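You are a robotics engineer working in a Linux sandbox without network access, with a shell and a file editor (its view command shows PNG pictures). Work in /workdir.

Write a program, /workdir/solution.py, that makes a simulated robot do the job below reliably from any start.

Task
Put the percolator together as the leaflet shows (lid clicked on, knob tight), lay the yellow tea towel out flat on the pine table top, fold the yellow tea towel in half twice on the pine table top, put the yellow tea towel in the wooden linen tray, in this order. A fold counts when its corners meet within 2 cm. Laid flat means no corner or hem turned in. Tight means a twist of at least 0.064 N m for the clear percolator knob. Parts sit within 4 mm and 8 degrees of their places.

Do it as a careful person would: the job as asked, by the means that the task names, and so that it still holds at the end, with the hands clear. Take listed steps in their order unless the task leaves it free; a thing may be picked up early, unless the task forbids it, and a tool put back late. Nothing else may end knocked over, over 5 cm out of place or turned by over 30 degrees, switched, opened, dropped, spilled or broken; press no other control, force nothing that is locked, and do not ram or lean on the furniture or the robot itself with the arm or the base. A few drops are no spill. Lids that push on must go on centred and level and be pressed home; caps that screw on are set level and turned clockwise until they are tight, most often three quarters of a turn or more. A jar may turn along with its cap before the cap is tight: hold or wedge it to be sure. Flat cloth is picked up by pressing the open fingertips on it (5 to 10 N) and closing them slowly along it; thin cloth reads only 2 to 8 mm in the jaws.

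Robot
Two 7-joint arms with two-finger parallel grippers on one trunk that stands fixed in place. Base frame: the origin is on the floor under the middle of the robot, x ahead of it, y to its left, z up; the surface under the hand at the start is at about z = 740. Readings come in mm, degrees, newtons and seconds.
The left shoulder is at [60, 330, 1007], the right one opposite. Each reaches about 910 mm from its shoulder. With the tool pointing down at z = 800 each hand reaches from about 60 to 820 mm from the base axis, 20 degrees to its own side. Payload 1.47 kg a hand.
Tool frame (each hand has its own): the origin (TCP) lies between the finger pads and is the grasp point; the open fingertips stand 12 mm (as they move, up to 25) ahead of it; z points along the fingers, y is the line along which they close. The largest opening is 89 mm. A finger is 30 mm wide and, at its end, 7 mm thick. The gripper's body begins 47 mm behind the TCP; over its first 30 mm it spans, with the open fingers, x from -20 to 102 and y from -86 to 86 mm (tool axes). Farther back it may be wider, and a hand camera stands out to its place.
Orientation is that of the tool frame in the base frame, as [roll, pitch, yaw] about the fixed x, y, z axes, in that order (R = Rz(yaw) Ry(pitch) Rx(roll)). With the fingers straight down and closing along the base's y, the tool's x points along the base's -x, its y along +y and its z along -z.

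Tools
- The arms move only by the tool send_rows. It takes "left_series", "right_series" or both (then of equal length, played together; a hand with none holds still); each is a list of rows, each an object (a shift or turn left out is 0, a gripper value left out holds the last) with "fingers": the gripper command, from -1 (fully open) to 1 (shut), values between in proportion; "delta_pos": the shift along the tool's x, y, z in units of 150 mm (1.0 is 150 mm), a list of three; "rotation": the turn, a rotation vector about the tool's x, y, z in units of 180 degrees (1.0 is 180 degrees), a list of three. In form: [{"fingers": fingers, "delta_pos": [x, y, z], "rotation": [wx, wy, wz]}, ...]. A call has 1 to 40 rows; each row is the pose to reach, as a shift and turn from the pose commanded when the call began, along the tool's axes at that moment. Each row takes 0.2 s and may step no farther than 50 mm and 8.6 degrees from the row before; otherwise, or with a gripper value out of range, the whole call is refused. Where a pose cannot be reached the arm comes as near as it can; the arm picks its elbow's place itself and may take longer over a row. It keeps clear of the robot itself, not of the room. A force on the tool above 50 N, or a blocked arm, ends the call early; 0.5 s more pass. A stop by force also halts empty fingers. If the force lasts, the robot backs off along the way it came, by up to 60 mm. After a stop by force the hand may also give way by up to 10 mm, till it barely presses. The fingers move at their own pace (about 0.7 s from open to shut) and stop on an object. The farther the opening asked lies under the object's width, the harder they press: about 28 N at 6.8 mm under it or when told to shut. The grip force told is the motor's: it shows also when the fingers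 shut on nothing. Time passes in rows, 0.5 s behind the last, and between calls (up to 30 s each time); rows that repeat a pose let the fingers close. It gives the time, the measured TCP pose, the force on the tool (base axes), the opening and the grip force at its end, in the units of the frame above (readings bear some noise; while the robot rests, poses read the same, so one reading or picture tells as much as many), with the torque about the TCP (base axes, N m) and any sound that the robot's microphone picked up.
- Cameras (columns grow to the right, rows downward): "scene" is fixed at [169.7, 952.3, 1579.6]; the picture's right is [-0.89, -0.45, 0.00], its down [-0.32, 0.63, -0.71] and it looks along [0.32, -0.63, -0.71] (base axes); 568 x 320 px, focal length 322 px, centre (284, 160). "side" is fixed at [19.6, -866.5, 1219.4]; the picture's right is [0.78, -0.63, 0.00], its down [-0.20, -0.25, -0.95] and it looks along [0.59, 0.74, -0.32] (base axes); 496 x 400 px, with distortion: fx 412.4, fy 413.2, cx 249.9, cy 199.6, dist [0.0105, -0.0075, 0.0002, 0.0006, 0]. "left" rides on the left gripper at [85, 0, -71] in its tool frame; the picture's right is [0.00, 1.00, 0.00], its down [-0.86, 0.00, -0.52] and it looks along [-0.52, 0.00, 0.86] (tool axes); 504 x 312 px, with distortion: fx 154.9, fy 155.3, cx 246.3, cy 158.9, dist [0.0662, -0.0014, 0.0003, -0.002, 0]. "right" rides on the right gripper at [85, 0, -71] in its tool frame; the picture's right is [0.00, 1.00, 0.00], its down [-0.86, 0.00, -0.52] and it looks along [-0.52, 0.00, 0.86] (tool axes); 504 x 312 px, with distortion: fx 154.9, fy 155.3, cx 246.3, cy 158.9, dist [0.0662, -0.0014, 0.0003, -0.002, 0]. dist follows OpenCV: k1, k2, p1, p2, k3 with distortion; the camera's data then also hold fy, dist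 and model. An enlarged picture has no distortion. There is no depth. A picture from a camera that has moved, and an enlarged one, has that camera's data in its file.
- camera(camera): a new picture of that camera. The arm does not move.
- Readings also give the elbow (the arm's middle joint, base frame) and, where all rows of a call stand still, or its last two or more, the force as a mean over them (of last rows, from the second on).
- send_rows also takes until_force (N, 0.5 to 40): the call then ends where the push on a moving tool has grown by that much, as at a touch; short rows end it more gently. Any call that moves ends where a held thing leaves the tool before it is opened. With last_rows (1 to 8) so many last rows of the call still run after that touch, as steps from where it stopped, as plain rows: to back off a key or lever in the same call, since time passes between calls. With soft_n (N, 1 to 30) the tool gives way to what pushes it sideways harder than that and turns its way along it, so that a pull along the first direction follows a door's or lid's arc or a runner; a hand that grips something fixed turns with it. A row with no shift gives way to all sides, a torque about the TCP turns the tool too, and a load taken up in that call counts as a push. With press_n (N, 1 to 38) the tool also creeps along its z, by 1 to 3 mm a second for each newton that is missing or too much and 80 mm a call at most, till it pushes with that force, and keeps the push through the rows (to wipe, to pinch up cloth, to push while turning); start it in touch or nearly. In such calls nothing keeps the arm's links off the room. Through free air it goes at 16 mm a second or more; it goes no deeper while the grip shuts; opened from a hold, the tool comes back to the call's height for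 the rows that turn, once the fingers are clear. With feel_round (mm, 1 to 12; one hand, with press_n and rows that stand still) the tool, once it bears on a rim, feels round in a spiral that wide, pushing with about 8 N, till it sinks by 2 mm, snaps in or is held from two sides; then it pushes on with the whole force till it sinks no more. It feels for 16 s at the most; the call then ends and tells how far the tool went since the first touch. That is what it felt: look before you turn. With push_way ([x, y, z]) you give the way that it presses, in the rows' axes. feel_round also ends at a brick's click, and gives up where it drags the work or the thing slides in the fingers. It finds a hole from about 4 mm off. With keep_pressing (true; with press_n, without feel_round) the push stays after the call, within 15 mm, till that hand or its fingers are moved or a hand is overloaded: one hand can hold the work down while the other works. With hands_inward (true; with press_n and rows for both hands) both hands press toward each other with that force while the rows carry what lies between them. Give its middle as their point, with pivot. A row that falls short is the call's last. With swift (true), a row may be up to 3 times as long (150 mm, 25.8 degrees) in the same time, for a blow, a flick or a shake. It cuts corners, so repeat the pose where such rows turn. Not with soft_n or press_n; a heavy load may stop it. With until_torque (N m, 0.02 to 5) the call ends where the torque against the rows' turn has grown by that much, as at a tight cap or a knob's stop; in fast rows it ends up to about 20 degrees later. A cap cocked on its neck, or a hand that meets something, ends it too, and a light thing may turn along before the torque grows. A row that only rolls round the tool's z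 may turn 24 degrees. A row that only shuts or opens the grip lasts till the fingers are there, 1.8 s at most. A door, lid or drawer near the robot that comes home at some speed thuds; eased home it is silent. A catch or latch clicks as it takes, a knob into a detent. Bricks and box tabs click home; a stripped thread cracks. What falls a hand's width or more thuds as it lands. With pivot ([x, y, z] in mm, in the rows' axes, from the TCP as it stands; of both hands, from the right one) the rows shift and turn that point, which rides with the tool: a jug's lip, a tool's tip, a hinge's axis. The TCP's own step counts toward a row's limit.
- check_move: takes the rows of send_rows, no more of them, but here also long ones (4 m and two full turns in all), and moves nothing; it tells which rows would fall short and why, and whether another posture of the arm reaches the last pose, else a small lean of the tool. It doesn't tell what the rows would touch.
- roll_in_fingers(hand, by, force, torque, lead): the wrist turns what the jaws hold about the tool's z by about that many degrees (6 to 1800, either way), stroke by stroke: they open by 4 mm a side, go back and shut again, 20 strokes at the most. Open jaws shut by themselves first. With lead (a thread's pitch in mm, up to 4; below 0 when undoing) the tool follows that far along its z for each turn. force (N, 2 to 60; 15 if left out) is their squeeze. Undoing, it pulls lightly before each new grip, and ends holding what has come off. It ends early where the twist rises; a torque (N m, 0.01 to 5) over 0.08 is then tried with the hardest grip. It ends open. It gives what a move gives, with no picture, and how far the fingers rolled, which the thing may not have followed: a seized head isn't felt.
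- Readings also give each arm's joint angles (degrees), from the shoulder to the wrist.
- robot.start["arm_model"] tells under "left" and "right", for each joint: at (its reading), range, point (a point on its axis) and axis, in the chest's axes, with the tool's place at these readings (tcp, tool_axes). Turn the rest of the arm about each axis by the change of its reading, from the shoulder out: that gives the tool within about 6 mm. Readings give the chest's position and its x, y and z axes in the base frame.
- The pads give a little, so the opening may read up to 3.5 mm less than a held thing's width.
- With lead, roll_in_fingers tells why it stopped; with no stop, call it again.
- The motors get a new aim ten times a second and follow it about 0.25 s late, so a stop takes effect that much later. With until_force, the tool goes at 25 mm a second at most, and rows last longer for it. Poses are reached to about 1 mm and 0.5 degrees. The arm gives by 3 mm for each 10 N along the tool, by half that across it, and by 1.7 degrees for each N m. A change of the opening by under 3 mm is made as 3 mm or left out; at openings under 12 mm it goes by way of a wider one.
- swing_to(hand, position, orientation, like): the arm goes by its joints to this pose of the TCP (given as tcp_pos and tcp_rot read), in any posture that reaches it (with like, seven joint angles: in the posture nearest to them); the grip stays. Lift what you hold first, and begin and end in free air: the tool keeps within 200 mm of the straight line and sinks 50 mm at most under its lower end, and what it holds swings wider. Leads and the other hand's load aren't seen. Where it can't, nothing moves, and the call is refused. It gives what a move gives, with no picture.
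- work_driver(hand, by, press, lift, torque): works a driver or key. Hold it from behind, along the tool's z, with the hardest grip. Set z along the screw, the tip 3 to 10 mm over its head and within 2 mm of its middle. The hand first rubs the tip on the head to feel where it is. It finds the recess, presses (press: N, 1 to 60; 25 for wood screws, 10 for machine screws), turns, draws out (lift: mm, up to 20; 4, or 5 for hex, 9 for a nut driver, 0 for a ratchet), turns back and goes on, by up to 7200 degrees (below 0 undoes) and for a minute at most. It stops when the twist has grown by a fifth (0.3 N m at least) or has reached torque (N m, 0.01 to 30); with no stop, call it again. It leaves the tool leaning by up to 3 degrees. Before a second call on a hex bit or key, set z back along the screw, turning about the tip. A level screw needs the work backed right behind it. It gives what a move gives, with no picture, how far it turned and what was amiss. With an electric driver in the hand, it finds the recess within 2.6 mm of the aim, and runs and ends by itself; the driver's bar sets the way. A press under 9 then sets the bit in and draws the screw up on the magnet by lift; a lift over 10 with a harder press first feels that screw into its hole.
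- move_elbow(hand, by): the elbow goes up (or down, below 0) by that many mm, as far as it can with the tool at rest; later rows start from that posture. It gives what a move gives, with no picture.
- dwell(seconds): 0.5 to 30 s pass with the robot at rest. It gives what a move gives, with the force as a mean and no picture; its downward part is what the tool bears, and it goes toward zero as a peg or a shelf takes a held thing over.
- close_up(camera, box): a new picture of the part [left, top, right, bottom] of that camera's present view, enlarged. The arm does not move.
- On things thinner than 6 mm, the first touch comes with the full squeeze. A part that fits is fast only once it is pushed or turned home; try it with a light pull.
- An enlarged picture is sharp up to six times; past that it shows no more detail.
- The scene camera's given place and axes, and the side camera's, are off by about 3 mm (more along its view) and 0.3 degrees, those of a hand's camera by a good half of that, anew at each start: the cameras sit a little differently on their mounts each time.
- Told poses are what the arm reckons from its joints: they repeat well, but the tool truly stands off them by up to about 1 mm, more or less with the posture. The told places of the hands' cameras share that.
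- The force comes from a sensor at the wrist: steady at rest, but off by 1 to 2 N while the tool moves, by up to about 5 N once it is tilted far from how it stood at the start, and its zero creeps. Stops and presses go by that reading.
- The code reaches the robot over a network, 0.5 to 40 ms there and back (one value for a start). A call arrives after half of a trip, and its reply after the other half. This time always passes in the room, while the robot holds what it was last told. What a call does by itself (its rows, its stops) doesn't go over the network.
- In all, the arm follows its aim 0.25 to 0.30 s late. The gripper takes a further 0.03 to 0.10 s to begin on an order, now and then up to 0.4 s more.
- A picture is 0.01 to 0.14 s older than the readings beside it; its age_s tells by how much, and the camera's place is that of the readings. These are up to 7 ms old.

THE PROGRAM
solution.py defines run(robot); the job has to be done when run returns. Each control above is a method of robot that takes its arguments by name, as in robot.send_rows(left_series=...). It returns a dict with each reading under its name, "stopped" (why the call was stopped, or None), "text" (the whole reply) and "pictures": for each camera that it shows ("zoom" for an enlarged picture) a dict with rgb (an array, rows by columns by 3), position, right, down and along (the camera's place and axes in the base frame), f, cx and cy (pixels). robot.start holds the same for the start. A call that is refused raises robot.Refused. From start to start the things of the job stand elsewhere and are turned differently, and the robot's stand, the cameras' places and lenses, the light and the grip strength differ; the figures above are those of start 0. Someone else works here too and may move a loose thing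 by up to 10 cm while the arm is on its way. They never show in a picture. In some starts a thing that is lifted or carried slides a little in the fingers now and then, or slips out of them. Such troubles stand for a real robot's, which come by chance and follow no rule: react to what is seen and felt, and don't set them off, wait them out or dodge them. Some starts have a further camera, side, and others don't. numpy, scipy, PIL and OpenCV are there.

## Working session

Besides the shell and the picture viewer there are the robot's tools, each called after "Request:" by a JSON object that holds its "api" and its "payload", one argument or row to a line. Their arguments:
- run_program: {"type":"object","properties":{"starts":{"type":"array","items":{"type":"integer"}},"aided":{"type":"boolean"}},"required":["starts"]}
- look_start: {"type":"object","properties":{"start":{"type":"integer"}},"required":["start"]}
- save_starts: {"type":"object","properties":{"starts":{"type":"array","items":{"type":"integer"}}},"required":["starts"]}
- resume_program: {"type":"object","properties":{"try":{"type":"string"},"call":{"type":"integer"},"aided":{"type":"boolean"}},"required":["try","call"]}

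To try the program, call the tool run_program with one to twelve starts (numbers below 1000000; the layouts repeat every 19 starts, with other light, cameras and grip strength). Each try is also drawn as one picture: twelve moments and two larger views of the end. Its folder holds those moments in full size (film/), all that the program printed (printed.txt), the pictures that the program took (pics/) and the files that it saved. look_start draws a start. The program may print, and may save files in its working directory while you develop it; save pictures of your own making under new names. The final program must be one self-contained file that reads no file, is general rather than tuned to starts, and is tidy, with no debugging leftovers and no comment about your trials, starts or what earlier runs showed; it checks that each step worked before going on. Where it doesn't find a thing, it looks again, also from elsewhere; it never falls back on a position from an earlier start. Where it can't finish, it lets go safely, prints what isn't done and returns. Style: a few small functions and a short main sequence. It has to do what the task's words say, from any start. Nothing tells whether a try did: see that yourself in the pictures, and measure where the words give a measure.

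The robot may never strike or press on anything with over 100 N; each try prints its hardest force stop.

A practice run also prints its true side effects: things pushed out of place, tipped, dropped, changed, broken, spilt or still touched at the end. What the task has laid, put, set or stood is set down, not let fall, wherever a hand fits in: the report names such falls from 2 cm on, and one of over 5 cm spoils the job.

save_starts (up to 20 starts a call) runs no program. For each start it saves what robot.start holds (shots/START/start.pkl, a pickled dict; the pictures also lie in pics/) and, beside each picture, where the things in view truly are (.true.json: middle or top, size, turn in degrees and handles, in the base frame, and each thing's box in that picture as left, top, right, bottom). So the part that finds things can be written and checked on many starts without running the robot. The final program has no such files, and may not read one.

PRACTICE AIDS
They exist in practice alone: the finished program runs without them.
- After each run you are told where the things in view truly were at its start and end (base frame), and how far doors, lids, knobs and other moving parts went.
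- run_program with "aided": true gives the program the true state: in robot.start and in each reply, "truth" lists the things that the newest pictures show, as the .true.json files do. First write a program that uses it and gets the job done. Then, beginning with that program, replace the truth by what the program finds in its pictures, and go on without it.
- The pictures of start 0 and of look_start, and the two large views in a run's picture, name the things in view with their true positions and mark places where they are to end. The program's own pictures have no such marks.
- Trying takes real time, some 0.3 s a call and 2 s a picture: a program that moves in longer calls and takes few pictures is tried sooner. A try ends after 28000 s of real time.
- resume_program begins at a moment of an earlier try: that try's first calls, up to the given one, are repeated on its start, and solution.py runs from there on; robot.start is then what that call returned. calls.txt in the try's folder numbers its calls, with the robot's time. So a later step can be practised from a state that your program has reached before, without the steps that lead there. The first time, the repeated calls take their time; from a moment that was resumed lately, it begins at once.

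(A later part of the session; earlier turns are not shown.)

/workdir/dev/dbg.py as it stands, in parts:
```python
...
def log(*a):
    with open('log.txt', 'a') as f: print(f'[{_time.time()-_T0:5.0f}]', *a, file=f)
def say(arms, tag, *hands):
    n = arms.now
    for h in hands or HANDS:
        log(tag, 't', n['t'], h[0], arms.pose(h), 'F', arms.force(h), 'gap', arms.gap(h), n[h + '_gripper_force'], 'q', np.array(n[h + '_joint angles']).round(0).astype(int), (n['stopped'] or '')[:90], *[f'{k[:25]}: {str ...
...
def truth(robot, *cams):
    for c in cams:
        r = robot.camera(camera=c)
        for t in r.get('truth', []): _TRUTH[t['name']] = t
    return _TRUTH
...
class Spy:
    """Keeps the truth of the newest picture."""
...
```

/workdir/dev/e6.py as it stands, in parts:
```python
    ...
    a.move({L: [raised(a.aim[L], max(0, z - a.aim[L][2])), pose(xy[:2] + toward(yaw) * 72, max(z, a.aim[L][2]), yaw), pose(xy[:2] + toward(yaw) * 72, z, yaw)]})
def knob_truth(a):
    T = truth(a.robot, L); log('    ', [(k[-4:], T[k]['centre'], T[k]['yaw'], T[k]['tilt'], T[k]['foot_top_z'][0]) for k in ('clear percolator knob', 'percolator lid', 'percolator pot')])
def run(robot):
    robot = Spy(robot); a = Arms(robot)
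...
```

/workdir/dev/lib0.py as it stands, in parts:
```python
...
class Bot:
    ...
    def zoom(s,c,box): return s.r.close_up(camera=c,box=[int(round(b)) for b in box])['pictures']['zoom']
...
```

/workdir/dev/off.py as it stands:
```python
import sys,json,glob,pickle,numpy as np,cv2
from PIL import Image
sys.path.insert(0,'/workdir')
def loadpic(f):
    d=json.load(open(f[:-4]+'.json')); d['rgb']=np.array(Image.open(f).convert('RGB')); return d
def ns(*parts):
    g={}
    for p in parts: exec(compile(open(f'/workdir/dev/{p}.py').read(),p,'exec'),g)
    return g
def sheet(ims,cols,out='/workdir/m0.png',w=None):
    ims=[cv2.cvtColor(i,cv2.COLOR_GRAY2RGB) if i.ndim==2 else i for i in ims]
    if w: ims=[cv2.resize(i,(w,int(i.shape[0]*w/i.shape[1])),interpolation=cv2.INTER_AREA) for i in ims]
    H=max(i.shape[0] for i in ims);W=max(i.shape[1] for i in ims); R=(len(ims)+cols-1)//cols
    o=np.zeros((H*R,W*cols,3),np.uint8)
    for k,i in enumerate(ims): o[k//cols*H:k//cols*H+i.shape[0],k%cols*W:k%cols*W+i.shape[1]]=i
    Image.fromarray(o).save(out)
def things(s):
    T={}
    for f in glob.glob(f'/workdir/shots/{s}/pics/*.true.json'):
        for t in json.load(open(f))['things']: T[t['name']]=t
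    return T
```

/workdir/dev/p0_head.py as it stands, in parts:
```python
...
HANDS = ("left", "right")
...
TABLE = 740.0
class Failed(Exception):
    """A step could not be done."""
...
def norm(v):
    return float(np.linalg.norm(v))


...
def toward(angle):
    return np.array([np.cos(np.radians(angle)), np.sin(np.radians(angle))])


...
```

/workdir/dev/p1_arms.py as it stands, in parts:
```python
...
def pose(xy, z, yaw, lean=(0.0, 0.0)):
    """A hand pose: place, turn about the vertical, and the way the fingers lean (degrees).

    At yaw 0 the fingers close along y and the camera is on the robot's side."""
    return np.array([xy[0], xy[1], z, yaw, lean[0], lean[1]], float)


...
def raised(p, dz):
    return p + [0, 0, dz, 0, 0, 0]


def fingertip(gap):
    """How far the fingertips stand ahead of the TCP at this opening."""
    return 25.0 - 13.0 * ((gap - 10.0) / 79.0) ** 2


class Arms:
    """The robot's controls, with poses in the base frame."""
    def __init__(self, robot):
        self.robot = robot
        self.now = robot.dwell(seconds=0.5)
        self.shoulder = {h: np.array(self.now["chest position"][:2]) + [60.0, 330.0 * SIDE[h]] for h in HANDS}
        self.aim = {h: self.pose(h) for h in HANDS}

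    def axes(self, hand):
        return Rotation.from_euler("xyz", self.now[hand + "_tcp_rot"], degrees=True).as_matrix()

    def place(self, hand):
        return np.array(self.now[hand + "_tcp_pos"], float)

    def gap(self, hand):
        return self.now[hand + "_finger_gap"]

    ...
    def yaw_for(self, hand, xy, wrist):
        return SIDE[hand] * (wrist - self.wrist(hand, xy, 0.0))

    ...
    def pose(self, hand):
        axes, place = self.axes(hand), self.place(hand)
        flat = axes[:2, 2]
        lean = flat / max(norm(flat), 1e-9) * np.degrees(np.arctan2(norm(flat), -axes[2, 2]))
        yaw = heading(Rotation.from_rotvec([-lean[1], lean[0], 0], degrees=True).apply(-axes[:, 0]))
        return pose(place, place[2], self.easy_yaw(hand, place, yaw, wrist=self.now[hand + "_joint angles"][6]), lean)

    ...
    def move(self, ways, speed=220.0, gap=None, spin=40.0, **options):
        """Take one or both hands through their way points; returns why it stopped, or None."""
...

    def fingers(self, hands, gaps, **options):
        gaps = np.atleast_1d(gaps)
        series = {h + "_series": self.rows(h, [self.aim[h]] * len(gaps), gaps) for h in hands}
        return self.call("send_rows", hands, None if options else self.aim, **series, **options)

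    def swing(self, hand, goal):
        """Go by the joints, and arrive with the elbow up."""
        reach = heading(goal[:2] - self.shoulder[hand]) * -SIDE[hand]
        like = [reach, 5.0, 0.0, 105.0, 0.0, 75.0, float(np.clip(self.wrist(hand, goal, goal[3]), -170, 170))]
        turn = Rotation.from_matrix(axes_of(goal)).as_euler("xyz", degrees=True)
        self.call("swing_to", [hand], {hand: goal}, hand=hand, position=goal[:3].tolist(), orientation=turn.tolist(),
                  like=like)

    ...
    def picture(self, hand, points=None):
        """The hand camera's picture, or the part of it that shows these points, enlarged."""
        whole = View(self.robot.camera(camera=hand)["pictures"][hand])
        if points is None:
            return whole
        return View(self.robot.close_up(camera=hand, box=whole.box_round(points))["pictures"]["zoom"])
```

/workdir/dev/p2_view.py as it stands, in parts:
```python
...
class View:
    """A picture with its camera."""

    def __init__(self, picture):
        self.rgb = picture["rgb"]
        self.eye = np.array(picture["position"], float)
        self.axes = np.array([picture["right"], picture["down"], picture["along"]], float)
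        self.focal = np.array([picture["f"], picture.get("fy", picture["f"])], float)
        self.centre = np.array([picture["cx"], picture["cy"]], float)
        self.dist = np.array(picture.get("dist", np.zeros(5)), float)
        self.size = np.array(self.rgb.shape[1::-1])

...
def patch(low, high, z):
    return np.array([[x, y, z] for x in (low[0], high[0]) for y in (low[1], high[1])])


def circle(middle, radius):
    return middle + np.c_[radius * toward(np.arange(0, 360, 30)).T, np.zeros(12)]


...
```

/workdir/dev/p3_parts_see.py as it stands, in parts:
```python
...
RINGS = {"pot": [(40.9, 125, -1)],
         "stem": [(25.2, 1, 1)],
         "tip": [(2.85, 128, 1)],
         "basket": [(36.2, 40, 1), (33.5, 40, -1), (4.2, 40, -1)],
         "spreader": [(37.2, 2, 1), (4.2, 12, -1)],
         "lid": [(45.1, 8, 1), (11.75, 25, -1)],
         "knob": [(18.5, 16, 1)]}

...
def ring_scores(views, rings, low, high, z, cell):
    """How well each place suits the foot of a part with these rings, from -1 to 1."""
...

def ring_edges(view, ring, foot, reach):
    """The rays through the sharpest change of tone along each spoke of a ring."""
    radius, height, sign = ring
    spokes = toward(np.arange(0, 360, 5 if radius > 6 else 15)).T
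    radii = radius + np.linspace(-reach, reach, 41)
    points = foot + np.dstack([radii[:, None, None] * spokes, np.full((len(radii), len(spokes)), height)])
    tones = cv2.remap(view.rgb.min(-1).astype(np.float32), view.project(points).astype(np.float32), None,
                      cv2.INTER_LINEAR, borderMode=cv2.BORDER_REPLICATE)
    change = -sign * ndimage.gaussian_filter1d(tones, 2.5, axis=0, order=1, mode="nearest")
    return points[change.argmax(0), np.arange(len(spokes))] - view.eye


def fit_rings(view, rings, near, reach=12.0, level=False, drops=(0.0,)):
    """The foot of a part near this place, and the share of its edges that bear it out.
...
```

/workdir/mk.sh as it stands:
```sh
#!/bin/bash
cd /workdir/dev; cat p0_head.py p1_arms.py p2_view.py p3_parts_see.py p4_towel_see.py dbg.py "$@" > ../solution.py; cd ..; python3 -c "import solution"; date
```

```bash
cd /workdir && python3 - <<'E'
s=open('dev/p3_parts_see.py').read()
s=s.replace('"knob": [(18.5, 16, 1)]','"knob": [(17.35, 19.4, 1)]')
open('dev/p3_parts_see.py','w').write(s)
s=open('dev/p1_arms.py').read()
s=s.replace('''        self.aim = {h: self.pose(h) for h in HANDS}
''','''        self.aim = {h: self.pose(h) for h in HANDS}
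        self.camera_shift = {h: np.zeros(3) for h in HANDS}
''')
s=s.replace('''        whole = View(self.robot.camera(camera=hand)["pictures"][hand])''','''        shift = self.axes(hand) @ self.camera_shift[hand]
        whole = View(self.robot.camera(camera=hand)["pictures"][hand], shift)''').replace('["pictures"]["zoom"])','["pictures"]["zoom"], shift)')
s=s.replace('''    def fingers(self''','''    def travel(self, goals, height, **options):
        """Go up to a safe height, across, and down to the goals."""
        def lifted(p):
            return raised(p, max(0.0, height - p[2]))
        return self.move({h: [lifted(self.aim[h]), lifted(goal), goal] for h, goal in goals.items()}, **options)

    def fingers(self''')
s=s.replace('''def fingertip(''','''def turned(p, angle):
    return p + [0, 0, 0, angle, 0, 0]


def fingertip(''')
open('dev/p1_arms.py','w').write(s)
s=open('dev/p2_view.py').read()
s=s.replace("def __init__(self, picture):","def __init__(self, picture, shift):").replace('np.array(picture["position"], float)','np.array(picture["position"], float) + shift')
open('dev/p2_view.py','w').write(s)
E
cat > dev/p5_percolator.py <<'E'
# ---------------------------------------------------------------- the percolator

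# In the leaflet's order: width in the jaws, height of the fingertips over the part's foot,
# the part's own height, and the height of its foot over the table once it is set in.
PARTS = {"stem": (8.0, 85.0, 128.0, 4.0),
         "basket": (13.5, 12.0, 40.0, 74.0),
         "spreader": (16.0, 3.5, 12.0, 114.0),
         "lid": (32.0, 15.0, 25.0, 119.0),
         "knob": (40.0, 8.0, 29.0, 137.0)}
OVER_POT = TABLE + 200.0


class Percolator:
    """The left hand's work on the percolator."""

    def __init__(self, arms):
        self.arms = arms
        self.places = {}

    def upright(self, xy, z, wrist=150.0):
        return pose(xy, z, self.arms.yaw_for("left", xy, wrist))

    def measure(self, name, near, reach=12.0, level=False, drops=(0.0,)):
        radius, height, _ = RINGS[name][0]
        shown = np.concatenate([circle(near + [0, 0, height - drop], radius + reach) for drop in drops])
        foot, share = fit_rings(self.arms.picture("left", shown), RINGS[name], near, reach, level, drops)
        log('   seen', name, foot, round(share, 2), 'near', near, [(t['centre'], t['tilt']) for t in self.arms.robot.seen if name in t['name']])  #DBG
        return foot, share

    def look_down(self, xy, height):
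        """Bring the camera straight over a place."""
        goal = self.upright(xy, height)
        goal[:2] += 72.0 * toward(goal[3])
        self.arms.travel({"left": goal}, max(height, OVER_POT))

    def likely_places(self, name):
        """Where it was last seen, then the best matches in pictures from several sides."""
        if name in self.places:
            yield self.places[name]
        z = TABLE + {"pot": 0.0, "lid on": PARTS["lid"][3]}.get(name, 4.0)
        for stand in ((400, 330), (340, 180), (380, 500)):
            self.arms.travel({"left": self.upright(stand, TABLE + 440)}, OVER_POT + 100)
            views = [self.arms.picture("left", patch((x, stand[1] - 250), (x + 290, stand[1] + 250), z + 40))
                     for x in (450, 200)]
            for other in PARTS.keys() - self.places.keys() - {name}:
                self.places[other] = best_places(views, RINGS[other], TABLE + 4.0)[0]
            yield from best_places(views, RINGS[name], z)

    def find(self, name, height=TABLE + 165):
        for near in self.likely_places(name):
            self.look_down(near, height)
            foot, share = self.measure(name, near, level=name == "knob")
            if share > 0.7 and abs(foot[2] - near[2]) < 10:
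                self.places[name] = foot
                return foot
        raise Failed(f"the percolator's {name} was not found")

    def calibrate(self):
        """Learn how the camera sits on the hand, from the pot's rim seen from opposite sides."""
        pot, seen = self.find("pot", OVER_POT + 60), []
        for wrist in (-30.0, 150.0):
            self.arms.travel({"left": self.upright(pot, OVER_POT + 60, wrist)}, OVER_POT + 60)
            seen.append(self.measure("pot", pot))
        (first, share), (second, other_share) = seen
        shift = np.r_[(first - second)[:2] / 2, TABLE - (first + second)[2] / 2]
        if min(share, other_share) < 0.7 or norm(shift) > 12:
            raise Failed("the pot's rim was not seen clearly")
        self.arms.camera_shift["left"] += self.arms.axes("left").T @ shift
        self.places["pot"] = second + shift
        log('shift', self.arms.camera_shift['left'])  #DBG

    def pick(self, name):
        """Grip a part; returns how far its foot hangs under the TCP."""
        arms, (width, tips, tall, _) = self.arms, PARTS[name]
        foot = self.find(name)
        hang = tips + fingertip(width)
        grip = self.upright(foot, foot[2] + hang)
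        arms.travel({"left": raised(grip, tall - tips + 14)}, TABLE + 165, gap=width + 14)
        seen, share = self.measure(name, foot)
        if share < 0.5 or norm(seen - foot) > 7:
            raise Failed(f"the {name} is no longer where it was")
        arms.move({"left": grip}, speed=25, until_force=6)
        if arms.place("left")[2] < grip[2] + 4:
            arms.fingers(["left"], 0)
        say(arms, name + ' held', 'left')  #DBG
        self.check_hold(name)
        return arms.place("left")[2] - foot[2]

    def check_hold(self, name):
        if abs(self.arms.gap("left") - PARTS[name][0]) > 4:
            raise Failed(f"the {name} is not in the hand")

    def target(self, name, height):
        """The axis that the part has to go down on."""
        if name == "knob":
            self.places.setdefault("lid on", self.places["pot"] + [0, 0, PARTS["lid"][3]])
            return self.find("lid on", height)
        pot = self.find("pot", height)
        if name in ("basket", "spreader"):
            return self.stem_tip(pot)
        return pot

    def stem_tip(self, pot):
        tip, share = self.measure("tip", np.r_[pot[:2], TABLE + PARTS["stem"][3]], reach=6.0, level=True)
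        if share < 0.6 or norm((tip - pot)[:2]) > 4:
            raise Failed("the stem does not stand upright in the pot")
        return tip

    def lower(self, name, hang):
        """Carry the part over the pot and lower it to its seat; returns whether it got there."""
        arms, seat = self.arms, TABLE + PARTS[name][3]
        height = max(seat + 30, TABLE + 155) + hang
        axis = self.target(name, max(height, OVER_POT))
        self.check_hold(name)
        arms.travel({"left": self.upright(axis, height)}, height, speed=120)
        offset = np.array([0.0, 0.0, -hang])
        if name != "knob":
            foot, share = self.measure(name, arms.place("left") + offset, reach=7.0, drops=np.arange(-2.0, 32.0, 2.0))
            offset = foot - arms.place("left") if share > 0.5 else offset
        self.check_hold(name)
        home = self.upright(axis - offset, seat - offset[2])
        arms.move({"left": raised(home, height - home[2])})
        touched = arms.move({"left": raised(home, -4)}, speed=25, until_force=5)
        say(arms, f'down {offset} high {arms.place("left")[2] - home[2]:.1f}', 'left')  #DBG
        if touched and arms.place("left")[2] > home[2] + 3.5 and name == "knob":
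            arms.fingers(["left"], [0], press_n=8, feel_round=3)
        self.check_hold(name)
        return touched and arms.place("left")[2] < home[2] + (24 if name == "knob" else 3.5)

    def click_lid(self):
        for force in (14, 22, 30, 38):
            self.arms.fingers(["left"], [0] * 7, press_n=force)
            say(self.arms, f'pressed {force}', 'left')  #DBG
            if "snap" in str(self.arms.now.get("heard")):
                return

    def screw_knob(self):
        """Turn the knob till it is tight; pressing down keeps the pot from turning along."""
        arms, (width, tips, _, seat) = self.arms, PARTS["knob"]
        grip = self.upright(arms.place("left"), TABLE + seat + tips + 3 + fingertip(width))
        for _ in range(14):
            arms.fingers(["left"], width + 14)
            arms.move({"left": grip})
            arms.fingers(["left"], 0)
            self.check_hold("knob")
            arms.fingers(["left"], [0, 0], press_n=10)
            stopped = arms.move({"left": turned(arms.aim["left"], -70)}, spin=30, press_n=10, until_torque=0.1)
            say(arms, f'turn {arms.now["left_ft_torque"]}', 'left'); knob_truth(arms)  #DBG
            if stopped:
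                arms.fingers(["left"], [0, 0], press_n=10)
                arms.move({"left": turned(arms.aim["left"], -10)}, spin=10, press_n=10)
                say(arms, f'more {arms.now["left_ft_torque"]}', 'left'); knob_truth(arms)  #DBG
                if arms.now["left_ft_torque"][2] > 0.1:
                    return
        raise Failed("the knob did not get tight")

    def let_go(self, name):
        self.arms.fingers(["left"], PARTS[name][0] + 14)
        self.arms.move({"left": raised(self.arms.aim["left"], 45)}, speed=120)

    def is_home(self, name):
        pot, seat = self.places["lid on" if name == "knob" else "pot"], TABLE + PARTS[name][3]
        self.look_down(pot, OVER_POT + 10)
        foot, share = self.measure("tip" if name == "stem" else name, np.r_[pot[:2], seat], level=name == "stem")
        return share > 0.6 and norm((foot - pot)[:2]) < 10 and abs(foot[2] - seat) < 4

    def fit(self, name):
        hang = self.pick(name)
        if not any(self.lower(name, hang) for _ in range(4)):
            raise Failed(f"the {name} does not go in")
        if name == "lid":
            self.click_lid()
        if name == "knob":
            self.screw_knob()
        self.let_go(name)
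        if not self.is_home(name):
            raise Failed(f"the {name} does not sit in its place")


def persist(step, *arguments, tries=4):
    """Do a step, and begin it anew where it fails."""
    for left in reversed(range(tries)):
        try:
            return step(*arguments)
        except Failed as trouble:
            log('TROUBLE', trouble)  #DBG
            if not left:
                raise


def assemble_percolator(arms):
    percolator = Percolator(arms)
    arms.swing("left", percolator.upright((400, 330), TABLE + 440))
    persist(percolator.calibrate)
    for name in PARTS:
        persist(percolator.fit, name)


E
python3 - <<'E'
s=open('/workdir/dev/p3_parts_see.py').read()
s=s.replace('''         "knob": [(17.35, 19.4, 1)]}
''','''         "knob": [(17.35, 19.4, 1)]}
RINGS["lid on"] = RINGS["lid"]
''')
s=s.replace('''def ring_edges(''','''def best_places(views, rings, z, count=2):
    """The places on the table's left half that suit these rings best."""
    xy, scores = ring_scores(views, rings, (190, 20), (760, 640), z, 1.5)
    peaks = scores == ndimage.maximum_filter(scores, 25)
    return [np.r_[place, z] for place in xy[peaks][np.argsort(-scores[peaks])[:count]]]


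def ring_edges(''')
open('/workdir/dev/p3_parts_see.py','w').write(s)
s=open('/workdir/dev/dbg.py').read()
s+='''def knob_truth(a):
    T = truth(a.robot, 'left'); log('    ', [(k[-4:], T[k]['centre'], T[k]['yaw'], T[k]['tilt'], T[k]['foot_top_z'][0]) for k in ('clear percolator knob', 'percolator lid', 'percolator pot') if k in T])
'''
open('/workdir/dev/dbg.py','w').write(s)
E
cat > dev/e8.py <<'E'
def run(robot):
    a = Arms(Spy(robot)); a.swing('right', pose((380, -330), 1080, -45))
    try: assemble_percolator(a); log('DONE')
    except Failed as e: print('not done:', e)
E
./mk.sh p5_percolator.py e8.py
```

```text
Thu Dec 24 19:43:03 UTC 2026
```

Request:
{"api": "run_program", "payload": {
  "starts": [13,24],
  "aided": true
}}

```text
start 13: the program ran to its end; ended at 324 s after 284 calls; force stops 0; side effects: none; picture: runs/013_start13/film.png
truly, at the start (base frame, mm): percolator pot middle [539.0, 284.0, 802.0], turned 103.0 degrees; pump stem middle [396.0, 270.0, 808.0], turned -95.0 degrees; grounds basket middle [401.0, 363.0, 764.0], turned -95.0 degrees; spreader plate middle [288.0, 294.0, 750.0], turned -95.0 degrees; percolator lid middle [302.0, 418.0, 756.0], turned -95.0 degrees; clear percolator knob middle [412.0, 451.0, 758.0], turned -95.0 degrees; yellow tea towel middle [446.0, 49.0, 768.0], its own corners [[354.0, -13.0, 741.0], [435.0, 108.0, 741.0], [387.0, 149.0, 741.0], [505.0, -71.0, 741.0]], 21% lying open; pine table top top [620.0, 48.0, 740.0], turned 90.0 degrees; linen box top [421.0, -290.0, 746.0], turned -97.0 degrees; wooden linen tray middle [421.0, -290.0, 762.0], turned -97.0 degrees; percolator leaflet middle [720.0, 48.0, 873.0], turned -90.0 degrees; draining tray middle [346.0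, 364.0, 746.0], turned -95.0 degrees
truly, at the end (base frame, mm): percolator pot middle [541.0, 275.0, 802.0], turned 78.0 degrees; pump stem middle [540.0, 266.0, 808.0], turned -116.0 degrees; grounds basket middle [540.0, 266.0, 834.0], turned -132.0 degrees; spreader plate middle [540.0, 266.0, 860.0], turned -117.0 degrees; percolator lid middle [539.0, 266.0, 872.0], turned -146.0 degrees; clear percolator knob middle [539.0, 266.0, 887.0], turned 36.0 degrees; yellow tea towel middle [446.0, 49.0, 768.0], its own corners [[354.0, -13.0, 741.0], [435.0, 108.0, 741.0], [387.0, 149.0, 741.0], [505.0, -71.0, 741.0]], 21% lying open; pine table top top [620.0, 48.0, 740.0], turned 90.0 degrees; linen box top [421.0, -290.0, 746.0], turned -97.0 degrees; percolator leaflet middle [720.0, 48.0, 873.0], turned -90.0 degrees; wooden linen tray middle [421.0, -290.0, 762.0], turned -97.0 degrees; draining tray middle [346.0, 364.0, 746.0], turned -95.0 degrees
not done: the percolator's knob was not found

start 24: the program ran to its end; ended at 313 s after 285 calls; force stops 0; side effects: none; picture: runs/013_start24/film.png
truly, at the start (base frame, mm): percolator pot middle [557.0, 432.0, 802.0], turned 156.0 degrees; pump stem middle [402.0, 332.0, 808.0], turned -88.0 degrees; grounds basket middle [396.0, 425.0, 764.0], turned -88.0 degrees; spreader plate middle [291.0, 343.0, 750.0], turned -88.0 degrees; percolator lid middle [291.0, 468.0, 756.0], turned -88.0 degrees; clear percolator knob middle [396.0, 514.0, 758.0], turned -88.0 degrees; yellow tea towel middle [452.0, 87.0, 769.0], its own corners [[370.0, 15.0, 741.0], [440.0, 128.0, 741.0], [395.0, 167.0, 741.0], [536.0, 0.0, 741.0]], 19% lying open; pine table top top [620.0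, 98.0, 740.0], turned 90.0 degrees; linen box top [436.0, -236.0, 746.0], turned -94.0 degrees; draining tray middle [341.0, 420.0, 746.0], turned -88.0 degrees; percolator leaflet middle [714.0, 105.0, 873.0], turned -90.0 degrees; wooden linen tray middle [436.0, -236.0, 762.0], turned -94.0 degrees
truly, at the end (base frame, mm): percolator pot middle [563.0, 430.0, 802.0], turned 134.0 degrees; pump stem middle [570.0, 423.0, 808.0], turned -99.0 degrees; grounds basket middle [571.0, 423.0, 834.0], turned -115.0 degrees; spreader plate middle [571.0, 423.0, 860.0], turned -103.0 degrees; percolator lid middle [570.0, 423.0, 872.0], turned -130.0 degrees; clear percolator knob middle [570.0, 423.0, 887.0], turned 52.0 degrees; yellow tea towel middle [452.0, 87.0, 769.0], its own corners [[370.0, 15.0, 741.0], [440.0, 128.0, 741.0], [395.0, 167.0, 741.0], [536.0, 0.0, 741.0]], 19% lying open; pine table top top [620.0, 98.0, 740.0], turned 90.0 degrees; linen box top [436.0, -236.0, 746.0], turned -94.0 degrees; percolator leaflet middle [714.0, 105.0, 873.0], turned -90.0 degrees; wooden linen tray middle [436.0, -236.0, 762.0], turned -94.0 degrees; draining tray middle [341.0, 420.0, 746.0], turned -88.0 degrees; ginger tin middle [385.0, -635.0, 778.0], turned -95.0 degrees; nutmeg tin middle [465.0, -635.0, 778.0], turned -84.0 degrees; pod tower leaflet middle [929.0, -127.0, 873.0], turned -90.0 degrees; moving label middle [605.0, -615.0, 815.0], turned -90.0 degrees
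not done: the percolator's knob was not found
```

```bash
cd /workdir && cat > lg.sh <<'E'
#!/bin/bash
# lg.sh run start [width]: compact log
cut -c9- runs/$1_start$2/log.txt | sed 's/ q \[[^]]*\]//; s/  */ /g; s/\[ /[/g; s/stopped in row [0-9]* (\(left\|right\) hand)/STOP/' | cut -c1-${3:-170}
E
chmod +x lg.sh; ./lg.sh 013 13; ./lg.sh 013 24 | grep "shift\|TROUB\|more\|down\|DONE"
```

```text
 seen pot [539.4 275.8 739.1] 1.0 near [541. 275. 740.] [([539.0, 284.0, 802.0], 0)]
 seen pot [540.7 273.1 739.5] 0.94 near [539.4 275.8 739.1] [([539.0, 284.0, 802.0], 0)]
 seen pot [539.5 275.5 739.7] 0.99 near [539.4 275.8 739.1] [([539.0, 284.0, 802.0], 0)]
shift [-1.2 -0.6 -0.4]
 seen stem [395. 269.4 745.2] 1.0 near [395.5 270.5 744. ] [([396.0, 270.0, 808.0], 0)]
 seen stem [395.4 268.9 745.5] 0.94 near [395. 269.4 745.2] [([396.0, 270.0, 808.0], 0)]
stem held t 34.9 l [395.1 269.5 855.3 319.6 0.1 -0.1] F [0.2 0.1 0.2] gap 8.0 28.0 
 seen pot [539.7 274.4 739.5] 1.0 near [540.1 274.3 740.1] [([539.0, 284.0, 802.0], 0)]
 seen stem [538.4 274. 895.7] 0.75 near [539.4 274.7 895.1] [([539.0, 274.0, 958.0], 0)]
down [-1. -0.7 -109.5] high 1.6 t 48.1 l [541.8 274.8 855.1 323.8 -0.2 0.1] F [0.2 0.1 0.3] gap 8.0 28.2 STOP: the force on the tool changed by as much as was asked; the 
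 seen tip [540.1 274.6 744. ] 0.71 near [539.7 274.4 744. ] []
 seen basket [400. 362.9 744.4] 1.0 near [400. 363.5 744. ] [([401.0, 363.0, 764.0], 0)]
 seen basket [399.2 362.3 744.9] 0.89 near [400. 362.9 744.4] [([401.0, 363.0, 764.0], 0)]
basket held t 61.2 l [401. 362.9 781.3 335.6 0. -0.1] F [0.2 0. 0. ] gap 13.7 28.1 
 seen pot [539.6 274.4 739.7] 1.0 near [539.7 274.4 739.5] [([539.0, 284.0, 802.0], 0)]
 seen tip [540.2 274.2 744. ] 0.75 near [539.6 274.4 744. ] []
 seen basket [537.6 273.4 894.8] 0.72 near [539.3 273.9 894.4] [([539.0, 273.0, 914.0], 0)]
down [-1.7 -0.5 -36.5] high 0.1 t 72.8 l [542.3 274.9 850.6 323.4 0. -0.1] F [-0.1 0.2 0.5] gap 13.7 27.6 STOP: the force on the tool changed by as much as was asked; the
 seen basket [540.8 274.1 813.9] 0.93 near [539.6 274.4 814. ] [([542.0, 274.0, 834.0], 0)]
 seen spreader [286.7 293.4 744.3] 1.0 near [287.5 294.5 744. ] [([288.0, 294.0, 750.0], 0)]
 seen spreader [285.7 294.1 745.8] 0.78 near [286.7 293.4 744.3] [([288.0, 294.0, 750.0], 0)]
spreader held t 84.6 l [286.5 293. 773. 320.8 0. -0.1] F [0.4 0.3 0.2] gap 16.0 27.9 
 seen pot [539.8 274.7 740. ] 1.0 near [539.6 274.4 739.7] [([539.0, 284.0, 802.0], 0)]
 seen tip [540.4 274.5 744. ] 0.96 near [539.8 274.7 744. ] []
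 seen spreader [538.3 274.5 896.1] 0.71 near [541. 274.7 894.9] [([540.0, 274.0, 901.0], 0)]
down [-2.7 -0.2 -27.5] high 1.4 t 94.2 l [543.4 274.7 882.9 323.6 0.1 0.2] F [0. -0.3 0.2] gap 16.0 28.0 STOP: the force on the tool changed by as much as was asked; the 
 seen spreader [541.1 274.5 854.2] 0.98 near [539.8 274.7 854. ] [([542.0, 274.0, 860.0], 0)]
 seen lid [301.2 417.9 744.5] 1.0 near [301. 419. 744.] [([302.0, 418.0, 756.0], 0)]
 seen lid [300.7 417.6 745. ] 0.92 near [301.2 417.9 744.5] [([302.0, 418.0, 756.0], 0)]
lid held t 106.1 l [301.8 417.9 783.4 350.2 -0.1 0. ] F [0.2 -0.2 0.5] gap 31.5 28.0 
 seen pot [539.7 274.4 739.4] 1.0 near [539.8 274.7 740. ] [([539.0, 284.0, 802.0], 0)]
 seen lid [538.1 273.4 896.3] 0.84 near [539.5 274.3 895.7] [([539.0, 273.0, 908.0], 0)]
down [-1.4 -0.9 -38.3] high 1.8 t 115.4 l [541. 274.9 899.1 323.4 -0.1 0.1] F [0.2 0.3 0.4] gap 31.5 28.4 STOP: the force on the tool changed by as much as was asked; the
pressed 14 t 117.4 l [541.4 274.9 897.8 323.4 0.2 0.1] F [-5.1 1.4 14.3] gap 31.5 27.3 heard: snap
 seen lid [540.1 274.4 859.3] 0.99 near [539.7 274.4 859. ] [([541.0, 274.0, 872.0], 0)]
 seen knob [410.5 450.6 744. ] 0.97 near [412. 452. 744.] [([412.0, 451.0, 758.0], 0)]
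 seen knob [411.5 450.4 746.4] 0.93 near [410.5 450.6 744. ] [([412.0, 451.0, 758.0], 0)]
knob held t 130.2 l [410.2 450.5 775.2 349.1 -0. 0.3] F [0.2 0.3 0.2] gap 40.3 28.1 
 seen lid on [539.8 274.3 859.1] 0.94 near [539.7 274.4 858.4] []
down [0. 0. -31.2] high -0.1 t 138.7 l [540.8 274.8 908.1 323.5 0.3 0. ] F [0.5 0.2 0.4] gap 40.3 28.0 STOP: the force on the tool changed by as much as was asked; the c
turn [0.03, 0.22, 0.02] t 146.5 l [541.1 274.7 911.9 253.8 0.2 0.1] F [-1. 0.6 10.3] gap 38.8 26.9 
 [('knob', [541.0, 273.0, 891.0], 171.0, 0, 876.0), (' lid', [541.0, 273.0, 872.0], -121.0, 0, 859.0), (' pot', [539.0, 283.0, 802.0], 103.0, 0, 740.0)]
turn [0.04, 0.06, 0.02] t 155.7 l [542.2 275.6 905. 253.5 0.1 -0. ] F [-1. 1.6 9.4] gap 40.3 27.5 
 [('knob', [542.0, 274.0, 890.0], 101.0, 0, 876.0), (' lid', [542.0, 274.0, 872.0], -122.0, 0, 859.0), (' pot', [540.0, 283.0, 802.0], 103.0, 0, 740.0)]
turn [0.04, 0.05, 0.03] t 165.4 l [542. 274.8 904.8 253.2 0.1 -0. ] F [2.9 1.9 9.2] gap 40.3 28.3 
 [('knob', [541.0, 272.0, 890.0], 31.0, 0, 875.0), (' lid', [541.0, 272.0, 872.0], -123.0, 0, 859.0), (' pot', [539.0, 281.0, 803.0], 101.0, 0, 740.0)]
turn [-0.07, -0.03, 0.04] t 175.4 l [542.3 274.4 904.1 253.7 0.7 0.2] F [4.2 0.4 9.8] gap 40.3 27.5 
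 [('knob', [541.0, 269.0, 889.0], -39.0, 1, 875.0), (' lid', [541.0, 269.0, 872.0], -127.0, 1, 859.0), (' pot', [541.0, 279.0, 803.0], 98.0, 1, 740.0)]
turn [-0.06, 0.0, 0.04] t 185.4 l [540.2 274. 902.2 253.6 -0.2 -0.3] F [2.6 0.1 9.8] gap 40.3 27.7 
 [('knob', [538.0, 265.0, 888.0], -110.0, 0, 874.0), (' lid', [538.0, 265.0, 872.0], -132.0, 0, 859.0), (' pot', [537.0, 275.0, 802.0], 93.0, 0, 740.0)]
turn [-0.05, -0.1, 0.05] t 195.1 l [541.3 275.8 903.6 253.5 0.1 -0.1] F [4.2 -0.5 10. ] gap 40.3 27.8 
 [('knob', [539.0, 268.0, 888.0], -179.0, 0, 873.0), (' lid', [539.0, 268.0, 872.0], -132.0, 0, 859.0), (' pot', [539.0, 278.0, 803.0], 92.0, 0, 740.0)]
turn [-0.08, -0.15, 0.04] t 205.5 l [541.1 274.5 902.4 253.5 0. 0.1] F [4.2 0.2 9.5] gap 40.3 27.4 
 [('knob', [539.0, 268.0, 887.0], 111.0, 0, 873.0), (' lid', [539.0, 268.0, 872.0], -135.0, 0, 859.0), (' pot', [539.0, 278.0, 803.0], 90.0, 0, 740.0)]
turn [0.02, 0.06, -0.03] t 215.8 l [539.5 273.5 902.7 257.2 -0.2 0.1] F [0.3 1. 0.9] gap 39.9 28.2 STOP: the torque grew by the amount asked; the commanded pose is 
 [('knob', [538.0, 266.0, 887.0], 45.0, 0, 872.0), (' lid', [538.0, 266.0, 872.0], -145.0, 0, 859.0), (' pot', [540.0, 275.0, 802.0], 79.0, 0, 740.0)]
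more [0.04, 0.24, 0.12] t 218.6 l [541.6 273. 902.6 247.7 0. 0.1] F [1.1 0. 9. ] gap 39.9 27.8 
 [('knob', [539.0, 266.0, 887.0], 36.0, 0, 872.0), (' lid', [539.0, 266.0, 872.0], -146.0, 0, 859.0), (' pot', [541.0, 275.0, 802.0], 78.0, 0, 740.0)]
 seen knob [546.5 285.7 876.5] 0.56 near [539.8 274.3 877. ] [([539.0, 266.0, 887.0], 0)]
TROUBLE the knob does not sit in its place
 seen knob [412. 458.8 744. ] 0.53 near [410.5 450.6 744. ] [([539.0, 266.0, 887.0], 0)]
 seen knob [519.7 579.5 744. ] 0.47 near [514. 567.5 744. ] [([539.0, 266.0, 887.0], 0)]
 seen knob [449.3 80.6 744. ] 0.44 near [446.5 72.5 744. ] [([539.0, 266.0, 887.0], 0)]
 seen knob [449.2 78.1 744. ] 0.4 near [449.5 86. 744. ] [([539.0, 266.0, 887.0], 0)]
 seen knob [517.3 35.6 744. ] 0.43 near [524.5 26. 744. ] [([539.0, 266.0, 887.0], 0)]
 seen knob [519. 580.2 744. ] 0.4 near [512.5 573.5 744. ] [([539.0, 266.0, 887.0], 0)]
 seen knob [428.5 137.5 744. ] 0.36 near [416.5 143. 744. ] [([539.0, 266.0, 887.0], 0)]
TROUBLE the percolator's knob was not found
 seen knob [410. 458.5 744. ] 0.35 near [410.5 450.6 744. ] [([539.0, 266.0, 887.0], 0)]
 seen knob [520.3 579.2 744. ] 0.43 near [514. 567.5 744. ] [([539.0, 266.0, 887.0], 0)]
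 seen knob [450. 80.6 744. ] 0.36 near [446.5 72.5 744. ] [([539.0, 266.0, 887.0], 0)]
 seen knob [448.9 78.5 744. ] 0.33 near [449.5 86. 744. ] [([539.0, 266.0, 887.0], 0)]
 seen knob [516.8 36.4 744. ] 0.46 near [524.5 26. 744. ] [([539.0, 266.0, 887.0], 0)]
 seen knob [519.6 575. 744. ] 0.5 near [512.5 573.5 744. ] [([539.0, 266.0, 887.0], 0)]
 seen knob [229.3 436.3 744. ] 0.5 near [233.5 438.5 744. ] [([539.0, 266.0, 887.0], 0)]
TROUBLE the percolator's knob was not found
 seen knob [418.9 462.6 744. ] 0.51 near [410.5 450.6 744. ] [([539.0, 266.0, 887.0], 0)]
 seen knob [447.9 81.6 744. ] 0.43 near [446.5 72.5 744. ] [([539.0, 266.0, 887.0], 0)]
 seen knob [520.3 578.6 744. ] 0.49 near [514. 569. 744.] [([539.0, 266.0, 887.0], 0)]
 seen knob [449.1 78.8 744. ] 0.42 near [451. 84.5 744. ] [([539.0, 266.0, 887.0], 0)]
 seen knob [515.9 35.2 744. ] 0.35 near [524.5 26. 744. ] [([539.0, 266.0, 887.0], 0)]
 seen knob [519.9 575.1 744. ] 0.46 near [512.5 573.5 744. ] [([539.0, 266.0, 887.0], 0)]
 seen knob [429.6 136.1 744. ] 0.46 near [416.5 141.5 744. ] [([539.0, 266.0, 887.0], 0)]
TROUBLE the percolator's knob was not found
shift [3.5 -2.6 -5.2]
down [0.4 -0.5 -109.1] high 1.6 t 42.6 l [567.7 427.8 854.7 341. 0.1 0.3] F [-0.3 -0.3 0.5] gap 8.1 27.6 STOP: the force on the tool changed by as much as was asked; the 
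down [-1.3 0.6 -36.6] high 0.8 t 65.2 l [568.8 427.6 851.4 340.9 -0. -0.1] F [-0.3 -0.3 0.2] gap 13.6 28.4 STOP: the force on the tool changed by as much as was asked; th
down [-1.2 0.5 -25.8] high 1.4 t 86.0 l [569.3 427.8 881.2 340.8 0.2 0. ] F [0. -0.1 0. ] gap 16.1 27.9 STOP: the force on the tool changed by as much as was asked; the 
down [-0.8 0.6 -38.2] high 2.1 t 106.7 l [568.3 427.4 899.3 340.8 0.1 -0. ] F [0.3 0. 0.1] gap 31.9 27.6 STOP: the force on the tool changed by as much as was asked; the 
down [0. 0. -31.] high -0.4 t 130.7 l [569.2 428.4 907.6 340.8 0.1 -0.3] F [0.3 -0.2 0.1] gap 40.3 27.4 STOP: the force on the tool changed by as much as was asked; the c
more [-0.02, 0.26, 0.12] t 209.7 l [570.1 428.6 902.5 267.5 0.2 -0. ] F [-1.7 -0.5 10.5] gap 40.0 28.0 
TROUBLE the knob does not sit in its place
TROUBLE the percolator's knob was not found
TROUBLE the percolator's knob was not found
TROUBLE the percolator's knob was not found
```

```bash
cd /workdir && grep -h "seen *tip" runs/012*/log.txt runs/013*/log.txt | sed 's/.*tip \[[^]]*\] \([0-9.]*\).*/\1/' | tr '\n' ' '; echo; for n in stem basket spreader lid; do echo $n $(grep -h "seen hover $n" runs/012*/log.txt | sed 's/.*hover [a-z]* \[[^]]*\] \([0-9.]*\).*/\1/'); done
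cat > dev/t4.py <<'E'
from off import *
g=ns('p0_head','p1_arms','p2_view','p3_parts_see'); globals().update(g)
import re
np.set_printoptions(precision=2,suppress=True,linewidth=200)
ims=[]
for d in sorted(glob.glob('/workdir/runs/012_*')):
    fs=sorted(glob.glob(d+'/pics/*zoom.png')); l=[x for x in open(d+'/log.txt') if 'seen  tip' in x][0]
    tip=np.array(re.search(r'tip \[([^]]*)\]',l).group(1).split(),float)
    v=View(loadpic(fs[8]),0); ims.append(View(loadpic(fs[9]),0).rgb); out=[]
    for rings in ([(2.85,128,1)],[(8,70,1)],[(8.3,70,1)],[(7.7,70,1)],[(2.85,128,1),(8,70,1)]):
        for k in (8,9):
            f,q=fit_rings(View(loadpic(fs[k]),0),rings,tip,6,True); out.append(f'{(f-tip)[:2]}{q:.2f}')
    print(d[-4:],' '.join(out))
sheet(ims,4,w=300)
E
cd dev; python3 t4.py
```

```text
0.75 0.92 0.88 0.96 0.79 1.0 0.79 1.0 0.75 0.92 0.92 0.92 0.83 0.96 0.83 0.92 0.71 0.75 0.96 0.75 0.71 0.96 
stem 0.97 0.75 0.97 0.82 0.9 0.88 0.88 0.86
basket 0.67 0.7 0.68 0.72 0.71 0.71 0.77 0.71
spreader 0.83 0.74 0.72 0.79 0.77 0.84 0.76 0.86
lid 0.94 0.92 0.91 0.88 0.88 0.92
t101 [ 0.06 -0.12]0.71 [0.   0.02]0.75 [0.7  0.15]0.62 [ 4.89 -6.84]0.51 [ 0.88 -0.07]0.51 [ 1.13 -0.31]0.56 [0.19 0.03]0.64 [ 0.27 -0.01]0.58 [ 0.38 -0.13]0.53 [ 0.22 -0.27]0.47
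t102 [-0.   -0.08]0.92 [0. 0.]0.88 [ 0.58 -0.48]0.51 [ 0.63 -0.58]0.57 [ 0.88 -0.36]0.64 [ 0.99 -0.44]0.57 [ 0.22 -0.37]0.67 [ 0.31 -0.37]0.68 [ 0.4  -0.48]0.46 [ 0.51 -0.51]0.49
rt13 [0.13 0.01]1.00 [-0.01 -0.01]0.79 [ 0.84 -0.21]0.58 [ 0.66 -0.36]0.60 [1.19 0.09]0.67 [1.13 0.05]0.58 [ 0.46 -0.17]0.65 [ 0.36 -0.18]0.79 [ 0.7  -0.23]0.54 [ 0.37 -0.53]0.48
rt14 [0.16 0.01]0.83 [ 0.   -0.02]0.79 [ 0.84 -0.08]0.50 [ 5.01 -6.08]0.57 [ 4.51 -6.16]0.49 [ 4.45 -6.14]0.51 [0.46 0.02]0.74 [ 5.44 -5.79]0.56 [ 0.68 -0.13]0.49 [-0.01 -0.3 ]0.55
art2 [ 0.25 -0.01]0.71 [ 0.   -0.01]0.75 [ 0.92 -0.21]0.56 [ 0.64 -0.28]0.60 [1.28 0.  ]0.61 [1.08 0.31]0.57 [ 0.6  -0.07]0.64 [ 0.35 -0.09]0.79 [ 0.71 -0.38]0.49 [ 0.32 -0.47]0.55
rt24 [ 0.16 -0.01]0.79 [-0.    0.01]0.88 [ 0.82 -0.09]0.54 [ 0.35 -0.64]0.53 [ 0.14 -1.13]0.47 [7.35 4.82]0.50 [ 0.51 -0.18]0.76 [ 0.36 -0.24]0.85 [ 0.65 -0.33]0.54 [ 0.34 -0.55]0.54
rt35 [ 0.03 -0.11]0.71 [-0.   -0.01]0.83 [ 0.55 -0.24]0.50 [ 3.47 -6.83]0.50 [ 0.87 -0.26]0.61 [ 2.89 -6.91]0.56 [ 0.21 -0.05]0.68 [ 4.65 -6.62]0.60 [ 0.31 -0.38]0.51 [ 0.3  -0.25]0.61
rt49 [0.17 0.16]0.96 [-0.01 -0.01]0.79 [ 1.02 -0.19]0.56 [ 5.05 -7.13]0.49 [ 1.23 -0.27]0.58 [ 5.73 -6.45]0.57 [ 0.64 -0.15]0.67 [ 0.61 -0.38]0.57 [ 0.93 -0.07]0.49 [ 0.03 -0.73]0.45
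```

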